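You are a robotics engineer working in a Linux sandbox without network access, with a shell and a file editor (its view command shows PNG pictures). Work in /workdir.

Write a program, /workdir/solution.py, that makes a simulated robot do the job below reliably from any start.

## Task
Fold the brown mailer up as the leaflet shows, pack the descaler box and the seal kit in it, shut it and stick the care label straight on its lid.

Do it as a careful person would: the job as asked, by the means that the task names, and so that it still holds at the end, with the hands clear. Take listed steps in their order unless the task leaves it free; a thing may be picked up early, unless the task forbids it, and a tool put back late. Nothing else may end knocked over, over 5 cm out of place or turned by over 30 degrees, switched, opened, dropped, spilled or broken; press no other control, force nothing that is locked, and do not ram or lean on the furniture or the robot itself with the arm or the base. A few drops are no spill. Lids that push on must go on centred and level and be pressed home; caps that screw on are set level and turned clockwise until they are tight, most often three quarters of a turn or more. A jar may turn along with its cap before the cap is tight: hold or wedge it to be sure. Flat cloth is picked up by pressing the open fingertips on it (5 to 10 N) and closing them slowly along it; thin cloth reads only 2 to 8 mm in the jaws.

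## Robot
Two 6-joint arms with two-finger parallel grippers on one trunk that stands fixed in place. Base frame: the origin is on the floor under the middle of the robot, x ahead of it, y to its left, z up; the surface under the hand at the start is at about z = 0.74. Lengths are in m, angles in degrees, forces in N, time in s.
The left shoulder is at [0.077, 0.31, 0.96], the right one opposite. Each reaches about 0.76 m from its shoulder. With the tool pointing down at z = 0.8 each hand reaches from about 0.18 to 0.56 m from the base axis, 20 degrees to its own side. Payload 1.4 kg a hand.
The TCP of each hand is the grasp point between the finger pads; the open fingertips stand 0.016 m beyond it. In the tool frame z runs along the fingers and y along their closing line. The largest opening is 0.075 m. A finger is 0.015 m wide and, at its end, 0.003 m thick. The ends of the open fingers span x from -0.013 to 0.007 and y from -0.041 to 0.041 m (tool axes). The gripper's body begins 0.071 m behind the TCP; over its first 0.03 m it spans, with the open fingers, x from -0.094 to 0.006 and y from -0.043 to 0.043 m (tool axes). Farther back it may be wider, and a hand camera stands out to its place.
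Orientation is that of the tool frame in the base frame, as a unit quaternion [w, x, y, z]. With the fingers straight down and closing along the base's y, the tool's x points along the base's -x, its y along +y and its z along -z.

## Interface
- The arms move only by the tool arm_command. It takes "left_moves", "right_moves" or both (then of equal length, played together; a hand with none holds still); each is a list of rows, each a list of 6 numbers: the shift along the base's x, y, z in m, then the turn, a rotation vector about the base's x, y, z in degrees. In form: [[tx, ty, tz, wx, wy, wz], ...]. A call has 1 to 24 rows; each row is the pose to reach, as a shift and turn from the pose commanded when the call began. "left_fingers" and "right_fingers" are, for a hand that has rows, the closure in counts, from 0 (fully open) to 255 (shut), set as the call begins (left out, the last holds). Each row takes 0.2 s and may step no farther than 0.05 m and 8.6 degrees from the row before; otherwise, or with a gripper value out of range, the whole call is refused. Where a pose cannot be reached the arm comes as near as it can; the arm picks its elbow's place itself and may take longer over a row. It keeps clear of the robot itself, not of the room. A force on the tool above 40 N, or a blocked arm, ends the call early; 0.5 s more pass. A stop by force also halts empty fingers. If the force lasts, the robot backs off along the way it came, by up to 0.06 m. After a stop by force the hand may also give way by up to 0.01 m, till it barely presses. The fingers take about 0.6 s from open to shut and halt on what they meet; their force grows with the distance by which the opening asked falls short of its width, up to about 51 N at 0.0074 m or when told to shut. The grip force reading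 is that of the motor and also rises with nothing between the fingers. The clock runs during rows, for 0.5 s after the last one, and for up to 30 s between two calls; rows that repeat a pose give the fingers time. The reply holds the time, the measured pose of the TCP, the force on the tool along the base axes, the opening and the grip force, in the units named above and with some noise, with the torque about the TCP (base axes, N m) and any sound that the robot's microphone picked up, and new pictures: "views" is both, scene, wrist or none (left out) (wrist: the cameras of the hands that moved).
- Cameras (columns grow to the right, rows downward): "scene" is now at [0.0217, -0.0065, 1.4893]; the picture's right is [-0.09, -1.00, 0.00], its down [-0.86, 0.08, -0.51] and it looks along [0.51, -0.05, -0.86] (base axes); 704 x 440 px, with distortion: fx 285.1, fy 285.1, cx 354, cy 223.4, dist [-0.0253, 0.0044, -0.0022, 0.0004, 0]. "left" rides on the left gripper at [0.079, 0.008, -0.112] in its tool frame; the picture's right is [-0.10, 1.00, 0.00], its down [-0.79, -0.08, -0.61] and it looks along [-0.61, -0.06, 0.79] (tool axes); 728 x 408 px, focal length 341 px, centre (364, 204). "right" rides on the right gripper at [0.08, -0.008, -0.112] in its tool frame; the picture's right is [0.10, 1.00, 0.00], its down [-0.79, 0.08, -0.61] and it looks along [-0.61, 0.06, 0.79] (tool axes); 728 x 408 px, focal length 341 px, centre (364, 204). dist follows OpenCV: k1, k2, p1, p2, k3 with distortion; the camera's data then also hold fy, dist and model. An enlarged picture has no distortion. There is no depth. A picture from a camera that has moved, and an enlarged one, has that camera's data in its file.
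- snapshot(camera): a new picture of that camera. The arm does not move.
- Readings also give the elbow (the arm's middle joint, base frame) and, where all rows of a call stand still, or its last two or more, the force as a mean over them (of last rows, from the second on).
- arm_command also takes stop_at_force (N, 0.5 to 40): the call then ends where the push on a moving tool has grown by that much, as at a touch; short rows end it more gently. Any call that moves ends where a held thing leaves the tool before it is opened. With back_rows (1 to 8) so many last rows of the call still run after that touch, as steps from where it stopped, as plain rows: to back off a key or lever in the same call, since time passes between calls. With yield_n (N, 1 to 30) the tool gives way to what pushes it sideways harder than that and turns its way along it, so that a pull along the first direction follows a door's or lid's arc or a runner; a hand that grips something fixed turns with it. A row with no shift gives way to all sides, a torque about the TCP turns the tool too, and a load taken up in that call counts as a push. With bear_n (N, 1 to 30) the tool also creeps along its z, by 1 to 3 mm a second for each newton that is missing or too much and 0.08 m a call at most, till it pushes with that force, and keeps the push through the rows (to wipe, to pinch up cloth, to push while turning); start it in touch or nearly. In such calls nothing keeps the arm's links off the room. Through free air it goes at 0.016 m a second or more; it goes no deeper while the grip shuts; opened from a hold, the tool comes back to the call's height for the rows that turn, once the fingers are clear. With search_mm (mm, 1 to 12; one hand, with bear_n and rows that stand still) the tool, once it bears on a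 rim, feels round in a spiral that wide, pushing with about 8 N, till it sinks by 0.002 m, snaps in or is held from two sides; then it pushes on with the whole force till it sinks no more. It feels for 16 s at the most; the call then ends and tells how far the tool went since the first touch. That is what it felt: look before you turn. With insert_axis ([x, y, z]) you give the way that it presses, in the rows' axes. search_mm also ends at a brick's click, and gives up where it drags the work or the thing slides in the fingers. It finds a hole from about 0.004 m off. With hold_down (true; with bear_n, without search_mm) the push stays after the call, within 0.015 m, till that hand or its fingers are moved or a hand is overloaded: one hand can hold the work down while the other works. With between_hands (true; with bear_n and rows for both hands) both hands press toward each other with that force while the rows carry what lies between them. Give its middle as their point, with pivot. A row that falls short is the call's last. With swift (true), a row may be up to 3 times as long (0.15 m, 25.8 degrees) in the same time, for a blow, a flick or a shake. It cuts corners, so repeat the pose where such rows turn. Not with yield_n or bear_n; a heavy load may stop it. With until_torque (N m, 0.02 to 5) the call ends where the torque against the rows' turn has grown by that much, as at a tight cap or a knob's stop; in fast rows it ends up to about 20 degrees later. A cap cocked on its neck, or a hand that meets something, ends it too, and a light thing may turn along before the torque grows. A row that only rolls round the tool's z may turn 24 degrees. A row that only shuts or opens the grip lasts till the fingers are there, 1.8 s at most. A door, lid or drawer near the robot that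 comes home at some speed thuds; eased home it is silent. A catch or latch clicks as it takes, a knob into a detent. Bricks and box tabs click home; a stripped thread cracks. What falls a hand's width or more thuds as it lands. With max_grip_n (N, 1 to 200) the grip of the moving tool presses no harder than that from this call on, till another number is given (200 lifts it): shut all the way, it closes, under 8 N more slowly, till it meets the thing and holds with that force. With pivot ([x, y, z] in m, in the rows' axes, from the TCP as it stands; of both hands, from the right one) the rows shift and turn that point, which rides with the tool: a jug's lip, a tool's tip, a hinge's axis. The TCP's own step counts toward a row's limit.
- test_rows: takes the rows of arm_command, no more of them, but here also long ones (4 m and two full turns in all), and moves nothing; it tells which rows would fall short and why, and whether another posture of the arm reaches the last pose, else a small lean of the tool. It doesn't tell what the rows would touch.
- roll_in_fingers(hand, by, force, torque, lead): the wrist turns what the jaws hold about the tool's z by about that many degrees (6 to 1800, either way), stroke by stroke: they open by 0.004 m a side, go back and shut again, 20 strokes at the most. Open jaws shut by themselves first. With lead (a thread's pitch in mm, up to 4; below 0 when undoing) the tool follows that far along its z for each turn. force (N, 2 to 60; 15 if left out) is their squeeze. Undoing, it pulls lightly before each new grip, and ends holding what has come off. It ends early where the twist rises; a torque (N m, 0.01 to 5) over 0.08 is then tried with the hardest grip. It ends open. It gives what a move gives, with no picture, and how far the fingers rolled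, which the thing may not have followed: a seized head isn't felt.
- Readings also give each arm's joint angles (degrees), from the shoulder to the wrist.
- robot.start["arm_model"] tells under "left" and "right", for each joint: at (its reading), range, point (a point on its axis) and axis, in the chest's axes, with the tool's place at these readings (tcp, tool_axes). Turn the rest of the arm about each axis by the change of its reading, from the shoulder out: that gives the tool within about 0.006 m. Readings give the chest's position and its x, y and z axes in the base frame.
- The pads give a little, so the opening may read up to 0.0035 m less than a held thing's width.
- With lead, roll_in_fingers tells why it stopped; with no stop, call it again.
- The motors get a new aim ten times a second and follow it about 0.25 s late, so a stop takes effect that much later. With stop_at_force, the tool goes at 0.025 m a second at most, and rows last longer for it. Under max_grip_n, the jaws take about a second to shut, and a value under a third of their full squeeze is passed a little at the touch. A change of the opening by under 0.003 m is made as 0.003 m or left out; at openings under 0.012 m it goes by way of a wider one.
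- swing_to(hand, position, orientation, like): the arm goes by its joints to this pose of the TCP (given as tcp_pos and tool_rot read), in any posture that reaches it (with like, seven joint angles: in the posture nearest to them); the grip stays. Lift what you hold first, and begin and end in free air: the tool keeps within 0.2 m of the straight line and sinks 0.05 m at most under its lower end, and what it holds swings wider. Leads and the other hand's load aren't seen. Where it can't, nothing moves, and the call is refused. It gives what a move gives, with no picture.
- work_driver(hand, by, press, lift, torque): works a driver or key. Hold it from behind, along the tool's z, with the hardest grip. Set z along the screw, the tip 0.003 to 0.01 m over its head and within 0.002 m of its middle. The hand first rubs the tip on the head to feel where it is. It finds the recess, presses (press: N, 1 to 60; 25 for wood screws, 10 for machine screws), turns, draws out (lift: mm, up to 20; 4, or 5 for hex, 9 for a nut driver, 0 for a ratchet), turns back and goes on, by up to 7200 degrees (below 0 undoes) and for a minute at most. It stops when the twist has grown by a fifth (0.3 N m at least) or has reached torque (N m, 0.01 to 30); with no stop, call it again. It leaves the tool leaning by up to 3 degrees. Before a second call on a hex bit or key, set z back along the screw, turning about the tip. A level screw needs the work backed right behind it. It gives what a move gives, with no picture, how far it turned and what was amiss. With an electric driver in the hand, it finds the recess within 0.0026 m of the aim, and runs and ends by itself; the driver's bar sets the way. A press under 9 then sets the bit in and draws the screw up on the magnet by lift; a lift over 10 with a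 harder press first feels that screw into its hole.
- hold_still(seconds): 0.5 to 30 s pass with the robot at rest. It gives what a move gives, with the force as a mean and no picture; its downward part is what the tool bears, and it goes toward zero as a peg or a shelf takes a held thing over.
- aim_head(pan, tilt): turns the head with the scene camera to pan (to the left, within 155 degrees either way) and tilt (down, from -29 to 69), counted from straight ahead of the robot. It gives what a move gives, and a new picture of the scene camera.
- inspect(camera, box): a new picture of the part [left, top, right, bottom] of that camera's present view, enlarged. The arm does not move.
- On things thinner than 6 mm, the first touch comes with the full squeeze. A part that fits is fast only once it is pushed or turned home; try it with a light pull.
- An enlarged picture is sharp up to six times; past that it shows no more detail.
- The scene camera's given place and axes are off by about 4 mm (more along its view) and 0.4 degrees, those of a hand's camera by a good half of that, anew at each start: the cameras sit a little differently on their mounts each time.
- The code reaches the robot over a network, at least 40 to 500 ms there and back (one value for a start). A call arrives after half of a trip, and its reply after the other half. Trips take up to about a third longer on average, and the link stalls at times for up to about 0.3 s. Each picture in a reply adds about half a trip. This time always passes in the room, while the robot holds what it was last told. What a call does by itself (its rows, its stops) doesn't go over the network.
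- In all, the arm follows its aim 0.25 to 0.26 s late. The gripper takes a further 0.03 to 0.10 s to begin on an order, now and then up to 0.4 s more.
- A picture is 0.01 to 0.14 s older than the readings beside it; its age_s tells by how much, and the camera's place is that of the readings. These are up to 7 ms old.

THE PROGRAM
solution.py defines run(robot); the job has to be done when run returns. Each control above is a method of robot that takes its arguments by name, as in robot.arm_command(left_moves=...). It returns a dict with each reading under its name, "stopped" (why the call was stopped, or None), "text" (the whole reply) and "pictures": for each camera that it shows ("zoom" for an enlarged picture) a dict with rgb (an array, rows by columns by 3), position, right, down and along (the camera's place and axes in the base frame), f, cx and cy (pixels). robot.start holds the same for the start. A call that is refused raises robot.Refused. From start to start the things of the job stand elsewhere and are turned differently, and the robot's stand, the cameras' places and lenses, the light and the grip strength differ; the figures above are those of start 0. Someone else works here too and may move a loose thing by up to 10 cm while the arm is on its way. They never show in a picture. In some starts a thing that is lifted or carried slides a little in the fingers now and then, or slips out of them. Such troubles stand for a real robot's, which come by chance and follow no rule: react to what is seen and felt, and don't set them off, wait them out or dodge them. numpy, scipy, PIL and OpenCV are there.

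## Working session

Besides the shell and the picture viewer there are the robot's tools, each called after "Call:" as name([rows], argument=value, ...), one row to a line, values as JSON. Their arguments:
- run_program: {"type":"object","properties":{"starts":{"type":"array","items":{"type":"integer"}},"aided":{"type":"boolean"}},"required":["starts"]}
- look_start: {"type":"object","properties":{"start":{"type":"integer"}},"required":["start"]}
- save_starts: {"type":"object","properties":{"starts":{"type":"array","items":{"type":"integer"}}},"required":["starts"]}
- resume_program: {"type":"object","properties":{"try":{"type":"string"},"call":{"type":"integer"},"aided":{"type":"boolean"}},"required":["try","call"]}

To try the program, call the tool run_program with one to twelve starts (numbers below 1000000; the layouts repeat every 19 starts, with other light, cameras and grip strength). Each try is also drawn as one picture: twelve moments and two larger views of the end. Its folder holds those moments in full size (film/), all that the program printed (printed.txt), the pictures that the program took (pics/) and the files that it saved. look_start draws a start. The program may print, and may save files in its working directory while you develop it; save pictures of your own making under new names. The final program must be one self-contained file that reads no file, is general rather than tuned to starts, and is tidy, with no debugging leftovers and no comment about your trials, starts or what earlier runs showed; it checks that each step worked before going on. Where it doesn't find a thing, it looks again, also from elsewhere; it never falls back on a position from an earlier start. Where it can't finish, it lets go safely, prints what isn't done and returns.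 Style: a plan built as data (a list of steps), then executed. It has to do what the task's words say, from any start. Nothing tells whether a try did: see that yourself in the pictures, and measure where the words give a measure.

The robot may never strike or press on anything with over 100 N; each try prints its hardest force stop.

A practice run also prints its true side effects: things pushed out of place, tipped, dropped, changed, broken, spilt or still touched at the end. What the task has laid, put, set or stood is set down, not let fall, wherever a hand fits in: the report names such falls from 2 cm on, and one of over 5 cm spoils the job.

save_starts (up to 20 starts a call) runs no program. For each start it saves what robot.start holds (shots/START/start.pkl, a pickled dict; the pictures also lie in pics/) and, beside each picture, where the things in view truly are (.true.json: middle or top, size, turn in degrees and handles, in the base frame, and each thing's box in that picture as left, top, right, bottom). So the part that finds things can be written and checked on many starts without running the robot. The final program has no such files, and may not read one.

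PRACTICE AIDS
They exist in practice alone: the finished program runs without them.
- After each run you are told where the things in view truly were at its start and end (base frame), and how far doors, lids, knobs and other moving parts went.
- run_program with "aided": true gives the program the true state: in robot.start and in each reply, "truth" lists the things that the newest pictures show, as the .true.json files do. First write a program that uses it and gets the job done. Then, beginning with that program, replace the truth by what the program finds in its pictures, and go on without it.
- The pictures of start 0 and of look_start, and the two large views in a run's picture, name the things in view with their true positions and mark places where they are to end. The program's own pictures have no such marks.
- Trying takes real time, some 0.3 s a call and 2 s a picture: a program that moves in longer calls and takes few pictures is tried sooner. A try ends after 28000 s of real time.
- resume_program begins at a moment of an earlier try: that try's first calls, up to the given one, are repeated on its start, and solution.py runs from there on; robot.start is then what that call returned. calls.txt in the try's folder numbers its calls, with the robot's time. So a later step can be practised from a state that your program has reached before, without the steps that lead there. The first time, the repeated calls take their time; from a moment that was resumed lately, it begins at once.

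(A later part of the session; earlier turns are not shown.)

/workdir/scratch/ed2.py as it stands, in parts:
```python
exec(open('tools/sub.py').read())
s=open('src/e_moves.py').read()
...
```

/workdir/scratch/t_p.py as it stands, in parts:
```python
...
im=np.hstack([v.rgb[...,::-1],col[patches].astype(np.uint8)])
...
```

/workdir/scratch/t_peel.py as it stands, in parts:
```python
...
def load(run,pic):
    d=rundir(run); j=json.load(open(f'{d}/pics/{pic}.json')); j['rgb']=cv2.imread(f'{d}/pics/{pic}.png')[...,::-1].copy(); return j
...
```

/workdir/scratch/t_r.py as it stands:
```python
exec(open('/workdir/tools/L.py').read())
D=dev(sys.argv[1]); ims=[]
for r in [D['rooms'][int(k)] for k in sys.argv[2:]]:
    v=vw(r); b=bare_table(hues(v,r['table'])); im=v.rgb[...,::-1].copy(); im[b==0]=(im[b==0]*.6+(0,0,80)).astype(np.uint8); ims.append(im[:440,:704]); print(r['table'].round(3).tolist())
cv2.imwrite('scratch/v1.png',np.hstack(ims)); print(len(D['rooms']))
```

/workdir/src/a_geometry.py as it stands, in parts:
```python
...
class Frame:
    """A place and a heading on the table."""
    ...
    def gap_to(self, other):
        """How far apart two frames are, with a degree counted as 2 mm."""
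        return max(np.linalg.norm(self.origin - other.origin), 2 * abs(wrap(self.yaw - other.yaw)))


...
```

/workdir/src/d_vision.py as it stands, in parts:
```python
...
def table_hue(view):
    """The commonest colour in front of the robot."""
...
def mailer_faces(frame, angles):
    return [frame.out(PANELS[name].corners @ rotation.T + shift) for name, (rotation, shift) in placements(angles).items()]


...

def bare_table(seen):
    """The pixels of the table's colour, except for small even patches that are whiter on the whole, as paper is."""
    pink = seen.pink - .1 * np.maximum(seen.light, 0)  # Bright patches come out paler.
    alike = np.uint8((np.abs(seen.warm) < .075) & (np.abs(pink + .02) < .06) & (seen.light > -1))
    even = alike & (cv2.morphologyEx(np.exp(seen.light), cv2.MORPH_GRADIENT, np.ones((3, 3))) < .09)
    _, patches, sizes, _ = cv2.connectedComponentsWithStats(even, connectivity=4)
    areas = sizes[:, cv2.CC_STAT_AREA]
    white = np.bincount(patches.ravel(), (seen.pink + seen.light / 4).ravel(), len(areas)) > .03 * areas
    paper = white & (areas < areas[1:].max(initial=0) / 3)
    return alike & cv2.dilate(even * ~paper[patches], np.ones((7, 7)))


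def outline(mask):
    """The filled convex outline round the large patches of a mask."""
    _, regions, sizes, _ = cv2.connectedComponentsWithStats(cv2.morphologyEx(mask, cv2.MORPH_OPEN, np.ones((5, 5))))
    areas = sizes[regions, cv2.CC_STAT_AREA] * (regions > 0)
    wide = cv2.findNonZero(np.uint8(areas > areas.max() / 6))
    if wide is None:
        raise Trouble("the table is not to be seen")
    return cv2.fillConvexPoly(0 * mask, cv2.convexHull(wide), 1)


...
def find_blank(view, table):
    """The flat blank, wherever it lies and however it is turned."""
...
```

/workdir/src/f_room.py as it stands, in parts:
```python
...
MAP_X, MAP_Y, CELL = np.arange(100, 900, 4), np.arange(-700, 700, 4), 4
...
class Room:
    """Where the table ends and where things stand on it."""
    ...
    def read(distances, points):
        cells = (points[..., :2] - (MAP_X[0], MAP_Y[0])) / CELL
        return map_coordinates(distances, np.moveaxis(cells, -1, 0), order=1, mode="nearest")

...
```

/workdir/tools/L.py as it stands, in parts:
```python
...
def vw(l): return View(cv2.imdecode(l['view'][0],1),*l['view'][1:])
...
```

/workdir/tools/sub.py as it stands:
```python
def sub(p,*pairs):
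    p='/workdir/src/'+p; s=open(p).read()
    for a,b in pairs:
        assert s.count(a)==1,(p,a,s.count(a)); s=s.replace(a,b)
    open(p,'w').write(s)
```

```bash
cd /workdir && cat > scratch/t_bare4.py <<'EOF'
exec(open('/workdir/tools/L.py').read())
cur=bare_table
def variant(gain,thr,opening,dil):
    def fn(seen):
        pink = seen.pink - .1 * np.maximum(seen.light, 0)
        alike = np.uint8((np.abs(seen.warm) < .075) & (np.abs(pink + .02) < .06) & (seen.light > -1))
        g=cv2.morphologyEx(np.exp(seen.light)+gain*seen.pink, cv2.MORPH_GRADIENT, np.ones((3, 3)))
        even = alike & (g < thr)
        if opening: even=cv2.erode(even,np.ones((opening,opening)))
        _, patches, sizes, _ = cv2.connectedComponentsWithStats(even, connectivity=4)
        areas = sizes[:, cv2.CC_STAT_AREA]
        white = np.bincount(patches.ravel(), (seen.pink + seen.light / 4).ravel(), len(areas)) > .03 * areas
        paper = white & (areas < areas[1:].max(initial=0) / 3)
        return alike & cv2.dilate(even * ~paper[patches], np.ones((dil, dil)))
    return fn
V=[cur]+[variant(*eval(a)) for a in sys.argv[1:]]
R=sorted(pickle.load(open('scratch/rooms2.pkl','rb')),key=lambda o:(o[0]%19,o[0]))
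res={}
for s,r in R:
    v=vw(r); f=Frame(*r['frame']); o=[]; M=[]
    for fn in V:
        bare_table=fn; room=Room(v,r['table'],mailer_faces(f,{}),[Frame(*g) for g in r['goods']],r['label'] is not None and Frame(*r['label'])); M.append(room)
        t=room.to_tall_things<0; ys=(MAP_Y>-200)&(MAP_Y<120); xs=MAP_X>500
        first=[MAP_X[xs][c.argmax()] for c in t[xs][:,ys].T if c.any()]
        o.append(int(np.percentile(first,30)) if first else 0)
    near=(MAP_X<540)[:,None]&(np.abs(MAP_Y)<450)
    extra=[int(((np.minimum(m.to_tall_things,m.to_board)<0)&(np.minimum(M[0].to_tall_things,M[0].to_board)>4)&near).sum()) for m in M]
    edge=[float(np.abs(M[0].to_edge-m.to_edge)[near].max()) for m in M]
    res.setdefault(s%19,[]).append((s,o,extra,edge))
for L,rows in res.items():
    foot=np.median([o for _,o,_,_ in rows])
    print(f'L{L} foot {foot:.0f} n={len(rows)}',end=' ')
    for s,o,extra,edge in rows:
        if np.abs(np.array(o)-foot).max()>8 or max(extra) or max(edge)>4.1: print(f'| {s}: {o} x{extra[1:]} e{[round(e) for e in edge[1:]]}',end='')
    print()
EOF
time python3 scratch/t_bare4.py "0,.09,3,9" "0,.09,5,11" "2,.11,3,9"
```

```text
L0 foot 640 n=10 | 209: [644, 644, 640, 644] x[1, 1, 1] e[0, 0, 0]| 437: [641, 636, 632, 640] x[0, 0, 0] e[0, 0, 0]| 456: [632, 632, 628, 632] x[0, 0, 0] e[0, 0, 0]| 608: [633, 628, 628, 632] x[0, 0, 0] e[0, 0, 0]
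L1 foot 744 n=7 | 210: [743, 736, 736, 740] x[0, 14, 0] e[9, 14, 1]| 305: [749, 748, 744, 748] x[0, 3, 0] e[0, 11, 0]| 324: [744, 744, 740, 744] x[7, 9, 7] e[9, 13, 11]| 419: [747, 743, 743, 747] x[1, 5, 2] e[11, 11, 7]| 609: [749, 745, 742, 748] x[15, 23, 1] e[0, 14, 0]| 704: [752, 746, 746, 746] x[6, 26, 5] e[11, 11, 0]
L2 foot 675 n=13 | 306: [680, 680, 672, 680] x[1, 1, 1] e[0, 0, 0]| 344: [684, 680, 676, 680] x[0, 0, 0] e[0, 0, 0]| 439: [681, 680, 680, 684] x[0, 0, 0] e[0, 0, 0]| 496: [676, 672, 672, 668] x[1, 1, 1] e[0, 0, 0]
L3 foot 756 n=6 | 193: [760, 752, 752, 760] x[5, 6, 5] e[0, 0, 0]| 212: [757, 756, 752, 756] x[0, 11, 0] e[0, 0, 0]| 307: [764, 760, 760, 764] x[7, 7, 7] e[0, 0, 0]| 402: [760, 752, 752, 756] x[2, 2, 2] e[0, 0, 0]| 611: [764, 764, 760, 764] x[4, 4, 4] e[0, 0, 0]
L4 foot 728 n=5 | 4: [732, 729, 729, 732] x[10, 10, 0] e[0, 0, 0]| 308: [728, 728, 728, 728] x[2, 15, 2] e[0, 0, 0]| 403: [724, 724, 720, 724] x[1, 13, 0] e[0, 0, 0]| 422: [735, 728, 728, 732] x[4, 4, 4] e[0, 0, 0]| 1011: [724, 724, 724, 724] x[6, 6, 6] e[0, 0, 0]
L5 foot 700 n=3 | 195: [704, 704, 704, 704] x[6, 35, 15] e[0, 0, 0]| 309: [699, 696, 696, 696] x[4, 18, 1] e[0, 0, 0]| 404: [704, 700, 700, 700] x[5, 27, 1] e[0, 0, 0]
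L6 foot 702 n=2 | 196: [704, 700, 700, 704] x[9, 9, 1] e[0, 15, 0]| 405: [704, 696, 696, 704] x[4, 13, 2] e[0, 9, 0]
L7 foot 706 n=2 | 216: [712, 712, 708, 712] x[24, 36, 38] e[0, 4, 0]| 406: [704, 700, 696, 700] x[14, 17, 13] e[0, 0, 0]
L8 foot 740 n=2 | 407: [740, 740, 740, 735] x[2, 26, 2] e[0, 0, 0]
L9 foot 708 n=4 | 199: [708, 708, 708, 708] x[9, 9, 9] e[0, 11, 0]| 313: [708, 708, 708, 708] x[5, 15, 1] e[0, 3, 0]| 408: [715, 704, 704, 708] x[7, 7, 6] e[0, 2, 0]| 427: [708, 708, 708, 708] x[7, 9, 3] e[0, 0, 0]
L10 foot 628 n=2 | 10: [628, 624, 624, 628] x[12, 26, 13] e[0, 0, 0]
L11 foot 596 n=14 | 11: [597, 592, 592, 592] x[0, 4, 0] e[0, 30, 0]| 220: [593, 589, 589, 592] x[0, 9, 0] e[0, 0, 0]| 315: [600, 600, 600, 600] x[0, 7, 0] e[0, 0, 0]| 334: [601, 600, 596, 604] x[2, 8, 0] e[0, 0, 0]| 410: [600, 600, 600, 600] x[8, 23, 8] e[0, 0, 0]| 429: [604, 600, 600, 596] x[17, 59, 19] e[0, 0, 0]| 448: [600, 592, 592, 592] x[0, 7, 0] e[0, 0, 0]| 600: [608, 604, 600, 601] x[16, 32, 13] e[0, 0, 0]| 638: [596, 592, 592, 596] x[1, 52, 0] e[0, 8, 0]| 657: [596, 588, 588, 592] x[20, 72, 3] e[0, 0, 0]| 676: [596, 592, 592, 592] x[0, 13, 0] e[0, 0, 0]| 695: [600, 597, 597, 597] x[6, 25, 6] e[0, 0, 0]| 714: [664, 604, 604, 604] x[11, 40, 2] e[0, 8, 0]| 733: [596, 593, 592, 596] x[14, 29, 10] e[0, 0, 0]
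L12 foot 780 n=4 
L13 foot 676 n=4 | 222: [676, 676, 676, 676] x[5, 5, 5] e[0, 0, 0]| 412: [684, 680, 680, 684] x[1, 1, 1] e[0, 0, 0]
L14 foot 640 n=4 | 204: [640, 636, 636, 637] x[0, 5, 1] e[0, 0, 0]| 318: [640, 640, 640, 640] x[0, 5, 0] e[0, 1, 0]| 413: [636, 636, 636, 636] x[0, 4, 0] e[1, 2, 0]| 603: [644, 644, 644, 644] x[0, 5, 0] e[0, 1, 0]
L15 foot 696 n=4 | 414: [696, 696, 692, 696] x[0, 0, 0] e[0, 8, 0]| 604: [704, 696, 696, 697] x[2, 2, 2] e[0, 0, 0]
L16 foot 764 n=3 | 16: [768, 768, 768, 768] x[9, 9, 9] e[0, 0, 0]| 415: [764, 764, 764, 764] x[1, 1, 1] e[0, 8, 0]| 605: [764, 764, 760, 764] x[0, 2, 0] e[0, 5, 0]
L17 foot 714 n=5 | 17: [716, 716, 712, 716] x[2, 6, 2] e[0, 10, 0]| 340: [713, 712, 712, 716] x[11, 11, 0] e[0, 10, 0]| 416: [716, 712, 712, 716] x[12, 12, 13] e[0, 9, 0]| 606: [712, 712, 712, 712] x[1, 11, 1] e[0, 0, 0]| 720: [729, 724, 724, 724] x[16, 20, 14] e[0, 6, 0]
L18 foot 634 n=9 | 227: [637, 632, 632, 632] x[0, 2, 0] e[0, 0, 0]| 322: [643, 640, 640, 639] x[0, 0, 0] e[0, 0, 0]| 341: [644, 640, 640, 640] x[1, 1, 0] e[0, 1, 0]| 417: [637, 637, 637, 636] x[8, 10, 8] e[0, 0, 0]| 455: [628, 628, 628, 628] x[1, 2, 1] e[0, 0, 0]| 474: [636, 633, 633, 633] x[1, 1, 1] e[0, 2, 0]| 721: [636, 632, 632, 632] x[0, 1, 3] e[0, 0, 0]
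real	0m20.363s
user	0m19.123s
sys	0m2.010s
```

```bash
cd /workdir && cat > scratch/t_bare5.py <<'EOF'
exec(open('/workdir/scratch/t_bare4.py').read().split("R=sorted")[0])
R=sorted(pickle.load(open('scratch/rooms2.pkl','rb')),key=lambda o:(o[0]%19,o[0]))
FOOT={0:638,1:744,2:675,3:756,4:728,5:700,6:702,7:706,8:740,9:708,10:628,11:596,12:780,13:676,14:640,15:696,16:764,17:714,18:634}
rng=np.random.default_rng(0)
for name,(gain,blur,noise) in dict(plain=(1,0,0),blur=(1,.8,0),blur2=(1,1.3,0),bright=(1.07,.5,0),brighter=(1.14,.5,0),noisy=(1,0,2.5),noisy2=(1,0,4)).items():
    bad=[[] for _ in V]; ex=[[] for _ in V]
    for s,r in R:
        v=vw(r); im=v.rgb.astype(np.float32)*gain
        if blur: im=cv2.GaussianBlur(im,(0,0),blur)
        v=v._replace(rgb=np.uint8(np.clip(im+noise*rng.normal(size=im.shape)+.5,0,255))); table=table_hue(v)
        f=Frame(*r['frame']); M=[]
        for k,fn in enumerate(V):
            bare_table=fn; room=Room(v,table,mailer_faces(f,{}),[Frame(*g) for g in r['goods']],r['label'] is not None and Frame(*r['label'])); M.append(room)
            t=room.to_tall_things<0; ys=(MAP_Y>-200)&(MAP_Y<120); xs=MAP_X>500
            first=[MAP_X[xs][c.argmax()] for c in t[xs][:,ys].T if c.any()]
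            e=(np.percentile(first,30) if first else 900)-FOOT[s%19]
            if e>22 or e<-30: bad[k].append(f'{s}:{e:.0f}')
        if name=='plain': r['base']=np.minimum(M[0].to_tall_things,M[0].to_board)
        near=(MAP_X<540)[:,None]&(np.abs(MAP_Y)<450)
        for k,m in enumerate(M): ex[k].append(int(((np.minimum(m.to_tall_things,m.to_board)<0)&(r['base']>8)&near).sum()))
    print(name)
    for k in range(len(V)): print('   ',(['cur']+sys.argv[1:])[k],len(bad[k]),' '.join(bad[k][:8]),'| false cells p50/p90/max',np.percentile(ex[k],[50,90,100]))
EOF
time python3 scratch/t_bare5.py "0,.09,3,9" "2,.11,3,9" "2,.11,0,7" "1,.09,3,9" "2,.09,3,9" "0,.07,3,9"
```

```text
plain
    cur 1 714:68 | false cells p50/p90/max [0. 0. 0.]
    0,.09,3,9 0  | false cells p50/p90/max [ 0.   2.8 15. ]
    2,.11,3,9 0  | false cells p50/p90/max [ 0.  1. 15.]
    2,.11,0,7 0  | false cells p50/p90/max [0. 0. 0.]
    1,.09,3,9 0  | false cells p50/p90/max [ 0.  6. 15.]
    2,.09,3,9 0  | false cells p50/p90/max [ 0.  7. 23.]
    0,.07,3,9 0  | false cells p50/p90/max [ 0.  8. 21.]
blur
    cur 10 209:62 307:72 422:60 195:76 196:62 427:60 600:66 657:54 | false cells p50/p90/max [ 0.  0. 78.]
    0,.09,3,9 6 307:72 422:62 195:76 657:54 714:68 12:65 | false cells p50/p90/max [ 0.   4.8 78. ]
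    2,.11,3,9 0  | false cells p50/p90/max [ 0.  1. 75.]
    2,.11,0,7 0  | false cells p50/p90/max [ 0.  0. 78.]
    1,.09,3,9 0  | false cells p50/p90/max [ 0.   7.6 78. ]
    2,.09,3,9 0  | false cells p50/p90/max [ 0.   7.8 72. ]
    0,.07,3,9 0  | false cells p50/p90/max [ 0. 11. 78.]
blur2
    cur 21 209:64 609:84 439:61 307:70 422:60 195:76 196:62 216:65 | false cells p50/p90/max [  0.   0. 137.]
    0,.09,3,9 17 209:64 439:63 307:72 422:60 195:80 196:62 216:74 313:56 | false cells p50/p90/max [  0.   4. 139.]
    2,.11,3,9 8 209:64 307:72 422:60 195:80 313:56 657:54 714:68 12:65 | false cells p50/p90/max [  0.    1.8 137. ]
    2,.11,0,7 11 209:64 307:70 422:60 195:76 196:62 313:56 427:60 600:68 | false cells p50/p90/max [  0.   0. 104.]
    1,.09,3,9 8 209:62 307:72 422:60 195:80 600:68 657:54 714:68 12:65 | false cells p50/p90/max [  0.   6. 141.]
    2,.09,3,9 0  | false cells p50/p90/max [  0.    8.8 141. ]
    0,.07,3,9 9 209:62 307:72 422:60 195:80 427:60 600:68 657:54 714:68 | false cells p50/p90/max [  0.   11.8 141. ]
bright
    cur 5 195:76 313:56 427:60 714:68 12:56 | false cells p50/p90/max [  0.   0. 382.]
    0,.09,3,9 2 195:76 427:60 | false cells p50/p90/max [  0.   3. 382.]
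    2,.11,3,9 3 195:76 427:60 714:68 | false cells p50/p90/max [  0.    1.8 382. ]
    2,.11,0,7 3 195:76 427:60 714:68 | false cells p50/p90/max [  0.   0. 382.]
    1,.09,3,9 2 195:76 427:60 | false cells p50/p90/max [  0.    7.6 382. ]
    2,.09,3,9 1 427:60 | false cells p50/p90/max [  0.    9.8 382. ]
    0,.07,3,9 2 195:76 427:60 | false cells p50/p90/max [  0.  12. 382.]
brighter
    cur 9 209:62 195:76 216:65 313:60 427:60 410:50 714:68 12:60 | false cells p50/p90/max [   0.   27. 2679.]
    0,.09,3,9 7 209:62 195:78 216:66 313:60 427:60 714:68 16:72 | false cells p50/p90/max [   0.    28.6 2706. ]
    2,.11,3,9 7 209:62 195:78 216:66 313:60 427:60 714:68 16:72 | false cells p50/p90/max [   0.    28.8 2707. ]
    2,.11,0,7 7 209:62 195:76 216:65 313:60 427:60 714:68 16:71 | false cells p50/p90/max [   0.    24.6 2679. ]
    1,.09,3,9 8 209:62 195:78 196:66 216:66 313:60 427:60 714:68 16:72 | false cells p50/p90/max [   0.    29.4 2707. ]
    2,.09,3,9 6 209:62 195:78 216:66 313:60 427:60 16:72 | false cells p50/p90/max [   0.    30.8 2711. ]
    0,.07,3,9 7 209:50 195:78 216:58 313:60 427:60 714:68 16:71 | false cells p50/p90/max [   0.   32. 2707.]
noisy
    cur 1 714:40 | false cells p50/p90/max [0. 0. 0.]
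    0,.09,3,9 0  | false cells p50/p90/max [ 0.  4. 13.]
    2,.11,3,9 0  | false cells p50/p90/max [ 0.  6. 22.]
    2,.11,0,7 0  | false cells p50/p90/max [0. 0. 2.]
    1,.09,3,9 0  | false cells p50/p90/max [ 0.   6.8 23. ]
    2,.09,3,9 0  | false cells p50/p90/max [ 0.  16.8 32. ]
    0,.07,3,9 0  | false cells p50/p90/max [ 0.  10.8 25. ]
noisy2
    cur 1 714:36 | false cells p50/p90/max [0. 0. 2.]
    0,.09,3,9 0  | false cells p50/p90/max [ 0.  6. 17.]
    2,.11,3,9 0  | false cells p50/p90/max [ 0. 13. 74.]
    2,.11,0,7 0  | false cells p50/p90/max [0. 0. 3.]
    1,.09,3,9 0  | false cells p50/p90/max [ 0. 12. 22.]
    2,.09,3,9 0  | false cells p50/p90/max [  3.   29.8 118. ]
    0,.07,3,9 0  | false cells p50/p90/max [ 1.  15.8 37. ]
real	4m4.185s
user	4m4.572s
sys	0m7.134s
```

```bash
cd /workdir && python3 - <<'EOF'
s=open('scratch/t_bare4.py').read()
s=s.replace("def variant(gain,thr,opening,dil):","def variant(gain,thr,opening,dil,far=0):")
s=s.replace("        return alike & cv2.dilate(even * ~paper[patches], np.ones((dil, dil)))","        t=cv2.dilate(even * ~paper[patches], np.ones((dil, dil)))\n        if far: t|=cv2.dilate(even * paper[patches], np.ones((far, far)))==0\n        return alike & t")
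open('scratch/t_bare4.py','w').write(s)
s=open('scratch/t_bare5.py').read()
s=s.replace("blur=(1,.8,0),","").replace("brighter=(1.14,.5,0),noisy=(1,0,2.5),","")
open('scratch/t_bare5.py','w').write(s)
EOF
(python3 scratch/t_bare4.py "2,.09,3,9,21" "2,.08,3,9,21" > scratch/o4.txt &) ; time python3 scratch/t_bare5.py "2,.09,3,9,21" "2,.08,3,9,21" "2,.07,3,9,21"; cat scratch/o4.txt
```

```text
plain
    cur 1 714:68 | false cells p50/p90/max [0. 0. 0.]
    2,.09,3,9,21 0  | false cells p50/p90/max [0. 0. 7.]
    2,.08,3,9,21 0  | false cells p50/p90/max [0. 0. 7.]
    2,.07,3,9,21 0  | false cells p50/p90/max [0. 0. 8.]
blur2
    cur 21 209:64 609:84 439:61 307:70 422:60 195:76 196:62 216:65 | false cells p50/p90/max [  0.   0. 137.]
    2,.09,3,9,21 0  | false cells p50/p90/max [  0.   0. 132.]
    2,.08,3,9,21 0  | false cells p50/p90/max [  0.   0. 132.]
    2,.07,3,9,21 0  | false cells p50/p90/max [  0.    0.8 132. ]
bright
    cur 5 195:76 313:56 427:60 714:68 12:56 | false cells p50/p90/max [  0.   0. 382.]
    2,.09,3,9,21 1 427:60 | false cells p50/p90/max [  0.   0. 382.]
    2,.08,3,9,21 1 427:60 | false cells p50/p90/max [  0.   0. 382.]
    2,.07,3,9,21 1 427:60 | false cells p50/p90/max [  0.   0. 391.]
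noisy2
    cur 1 195:76 | false cells p50/p90/max [0. 0. 1.]
    2,.09,3,9,21 0  | false cells p50/p90/max [0. 0. 8.]
    2,.08,3,9,21 0  | false cells p50/p90/max [ 0.  0. 11.]
    2,.07,3,9,21 0  | false cells p50/p90/max [  0.   0. 253.]
L0 foot 641 n=10 | 323: [641, 636, 632] x[0, 0] e[0, 0]| 456: [632, 632, 632] x[0, 0] e[0, 0]
L1 foot 747 n=7 | 210: [743, 736, 732] x[6, 8] e[0, 0]| 609: [749, 740, 740] x[16, 17] e[0, 0]
L2 foot 676 n=13 
L3 foot 758 n=6 
L4 foot 724 n=5 | 422: [735, 724, 724] x[0, 0] e[0, 0]
L5 foot 700 n=3 
L6 foot 704 n=2 | 196: [704, 701, 700] x[4, 4] e[0, 0]
L7 foot 704 n=2 | 216: [712, 708, 704] x[9, 8] e[0, 0]
L8 foot 740 n=2 | 407: [740, 733, 732] x[0, 0] e[0, 0]
L9 foot 708 n=4 | 427: [708, 708, 704] x[4, 4] e[0, 0]
L10 foot 630 n=2 
L11 foot 600 n=14 | 410: [600, 604, 604] x[2, 2] e[0, 0]| 657: [596, 588, 588] x[0, 0] e[0, 0]| 676: [596, 592, 589] x[1, 0] e[0, 0]| 714: [664, 604, 604] x[1, 2] e[0, 0]| 733: [596, 592, 592] x[0, 1] e[0, 0]
L12 foot 776 n=4 
L13 foot 680 n=4 
L14 foot 640 n=4 
L15 foot 704 n=4 
L16 foot 764 n=3 
L17 foot 716 n=5 | 416: [716, 716, 704] x[0, 0] e[0, 0]| 720: [729, 720, 720] x[14, 15] e[0, 0]
L18 foot 637 n=9 | 417: [637, 636, 633] x[0, 0] e[0, 8]| 455: [628, 632, 632] x[0, 0] e[0, 0]
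real	1m39.049s
user	1m37.322s
sys	0m3.583s
```

```bash
cd /workdir && python3 - <<'EOF'
exec(open('tools/sub.py').read())
s=open('src/d_vision.py').read()
a=s.index('def bare_table'); b=s.index('def outline')
new='''def bare_table(seen):
    """The pixels of the table's colour, except for small even patches that are whiter on the whole, as paper is."""
    pink = seen.pink - .1 * np.maximum(seen.light, 0)  # Bright patches come out paler.
    alike = np.uint8((np.abs(seen.warm) < .075) & (np.abs(pink + .02) < .06) & (seen.light > -1))
    steps = cv2.morphologyEx(np.exp(seen.light) + 2 * seen.pink, cv2.MORPH_GRADIENT, np.ones((3, 3)))
    even = cv2.erode(alike & (steps < .085), np.ones((3, 3)))
    _, patches, sizes, _ = cv2.connectedComponentsWithStats(even, connectivity=4)
    areas = sizes[:, cv2.CC_STAT_AREA]
    white = np.bincount(patches.ravel(), (seen.pink + seen.light / 4).ravel(), len(areas)) > .03 * areas
    paper = (white & (areas < areas[1:].max(initial=0) / 3))[patches]
    by_table, by_paper = cv2.dilate(even * ~paper, np.ones((9, 9))), cv2.dilate(even * paper, np.ones((21, 21)))
    return alike & (by_table >= by_paper)


'''
open('src/d_vision.py','w').write(s[:a]+new+s[b:])
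EOF
grep -n "bare_table" src/*.py
cat > scratch/t_fb.py <<'EOF'
exec(open('/workdir/tools/L.py').read())
R=sorted(pickle.load(open('scratch/rooms2.pkl','rb')),key=lambda o:(o[0]%19,o[0]))[int(sys.argv[1])::2]
out=[]
for s,r in R:
    v=vw(r); f=find_blank(v,r['table']); g=Frame(*r['frame']).gap_to(f.frame); out.append((g,f.share))
    if g>4 or f.share<.6: print(s,s%19,round(g,1),round(f.share,2))
print(len(out),np.max(out,0).round(2).tolist(),np.min(out,0).round(2).tolist())
EOF
(python3 scratch/t_fb.py 0 > scratch/o0.txt &); time python3 scratch/t_fb.py 1; sleep 5; cat scratch/o0.txt; python3 scratch/t_r.py 135.714 0 3
```

```text
src/d_vision.py:136:def bare_table(seen):
src/d_vision.py:174:    evidence = np.where(outline(bare_table(seen)), card_evidence(seen), np.float32(-.3))
src/d_vision.py:207:    return find_goods(view, table, pinkness, vec(450, 0, BOARD.height), 650, hidden=1 - outline(bare_table(hues(view, table))))
src/d_vision.py:239:    for feeder in islice(densest(view, dark * outline(bare_table(seen)), 50, FEEDER.height), 4):
src/f_room.py:45:        bare = on_map(bare_table(seen))
51 [0.0, 1.0] [0.0, 0.78]
52 [0.0, 1.0] [0.0, 0.8]
[0.0560000017285347, -0.04600000008940697, 5.413000106811523]
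[0.0560000017285347, -0.04600000008940697, 5.413000106811523]
6
real	0m23.475s
user	0m22.953s
sys	0m0.216s
```

View /workdir/scratch/v1.png

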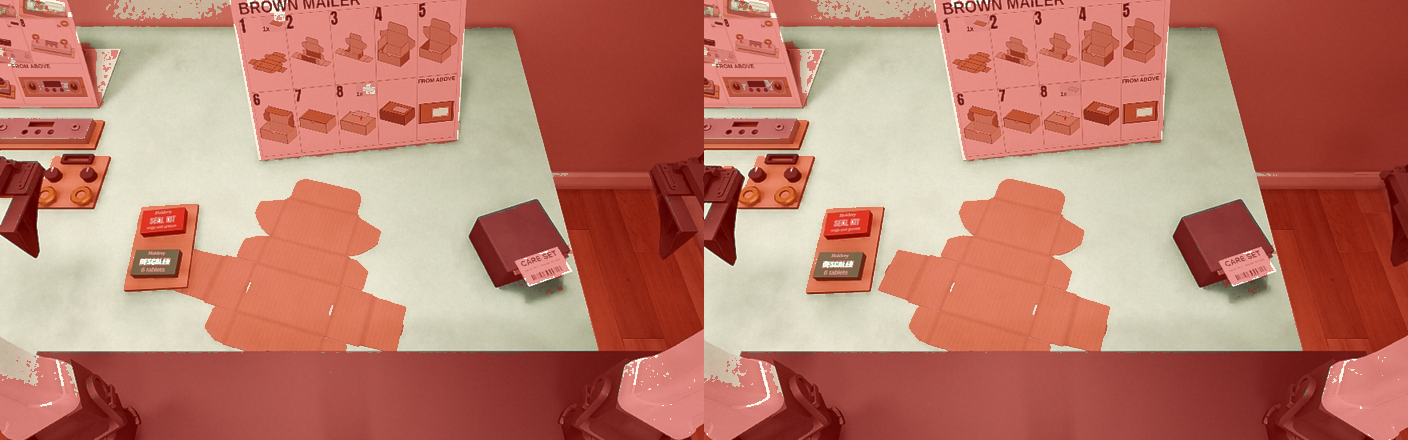

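```bash
cd /workdir && sed -n 200,300p src/d_vision.py
```

```text
    seeds = blobs(view, evidence > .3, bottom + GOODS.height, GOODS.length * GOODS.width)
    return max((fitted(seed) for seed in seeds if np.linalg.norm(seed.origin - near) < reach),
               key=lambda each: each.share, default=NOT_FOUND)


def find_goods_on_table(view, table, pinkness):
    return find_goods(view, table, pinkness, vec(450, 0, BOARD.height), 650, hidden=1 - outline(bare_table(hues(view, table))))


def feeder_of(label):
    return label.shifted(0, LABEL_TO_FEEDER)


def whiteness(view):
    """Brightness in blue as a share of the brightest patch's, with the label's print wiped out."""
    blue = cv2.morphologyEx(cv2.GaussianBlur(view.rgb[..., 2].astype(np.float32), (0, 0), .7), cv2.MORPH_CLOSE, np.ones((7, 7)))
    return blue / np.percentile(blue, 99.7)


def refind_label(view, frame, height, height_doubt):
    """The label, lying level near where it is expected."""
    white = whiteness(view)
    evidence = ramp(white, .84, .07)
    pose, _ = climb(lambda pose: overlap(view, evidence, block_faces(Frame(*pose), LABEL, height)), frame.pose, (1, 1, 1))
    return fit_block(view, white, .1, pose, LABEL, height, height_doubt)


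def find_label(view, table):
    """The white label on its dark feeder, with v toward the feeder."""
    seen = hues(view, table)
    white = np.where(seen.light < -.45, ramp(seen.light, -.45, .2), np.maximum(ramp(seen.pink, .02, .02), -.3))
    dark = -ramp(seen.light, -.55, .2)

    def score(pose):
        label = block_faces(Frame(*pose), LABEL, FEEDER.height)
        return overlap(view, white - dark, label) + overlap(view, dark, label + block_faces(feeder_of(Frame(*pose)), FEEDER, 0))

    found = []
    for feeder in islice(densest(view, dark * outline(bare_table(seen)), 50, FEEDER.height), 4):
        climbs = [climb(score, Frame(*feeder[:2], yaw).shifted(0, -LABEL_TO_FEEDER).pose, (1, 1, 1), (8, 3, 1))
                  for yaw in range(0, 360, 45)]
        found += [refind_label(view, Frame(*pose), FEEDER.height, .1) for pose, _ in sorted(climbs, key=lambda each: -each[1])[:3]]
    return max(found, key=lambda each: each.share)


def sharpness(view):
    """High on the edges and corrugated rims of the card, a little below zero on its faces."""
    slope = np.tanh(np.hypot(*np.gradient(hues(view).light)) / .08)
    return 2 * cv2.GaussianBlur(slope, (0, 0), 1.3) - cv2.GaussianBlur(slope, (0, 0), 5) - .25


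def visible_edges(view, faces):
    lines = np.zeros(view.rgb.shape[:2], np.uint8)
    for face in sorted(faces, key=lambda face: -np.linalg.norm(face.mean(0) - view.place)):
        corners = [np.int32(8 * np.clip(view.project(face) - .5, -9999, 9999))]
        cv2.polylines(cv2.fillPoly(lines, corners, 0, shift=3), corners, True, 1, 2, shift=3)
    return lines


def unhidden(view, balls):
    """The pixels that none of these balls hides."""
    mask = np.ones(view.rgb.shape[:2], np.uint8)
    for at, radius in balls:
        depth = (at - view.place) @ view.axes[:, 2]
        if depth > 2 * radius:
            cv2.circle(mask, np.int32(view.project(at)).tolist(), int(radius * view.focal[0] / depth), 0, -1)
    return mask


def card_on_table(view, table, on_table, balls):
    """Card evidence for the unhidden pixels that have the table top behind them."""
    rows, columns = view.rgb.shape[:2]
    pixels = grid(np.arange(rows), np.arange(columns))[:, ::-1] + .5
    return card_evidence(hues(view, table)) * unhidden(view, balls) * on_table(view.onto(pixels, 0)).reshape(rows, columns)


def find_mailer(view, table, on_table, balls, frame, angles, worked, locked):
    """The mailer near where it was, with the creases just worked on as expected or anywhere else.

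    Returns its frame, its angles and how well card fills its outline.
    """
    small, clear = view.shrunk(2), unhidden(view, balls)
    evidence, edges = card_on_table(small, table, on_table, balls), sharpness(view) * clear
    loose = worked + [name for name in angles if name not in worked and name not in locked]
    ranges = [CREASE_RANGES[name.split()[-1]] for name in worked]
    usual = vec(*frame.pose, *(angles[name] for name in loose))

    def angles_of(values):
        return {**angles, **dict(zip(loose, values[3:]))}

    def faces(values):
        return mailer_faces(Frame(*values[:3]), angles_of(values))

    def score(values):
        if any(not low <= angle <= high for angle, (low, high) in zip(values[3:], ranges)):
            return -np.inf
        shape = faces(values)
        return overlap(small, evidence, shape) + (edges[visible_edges(view, shape) > 0].sum() - np.abs(values - usual)[3:].sum()) / 2

    values = usual
```

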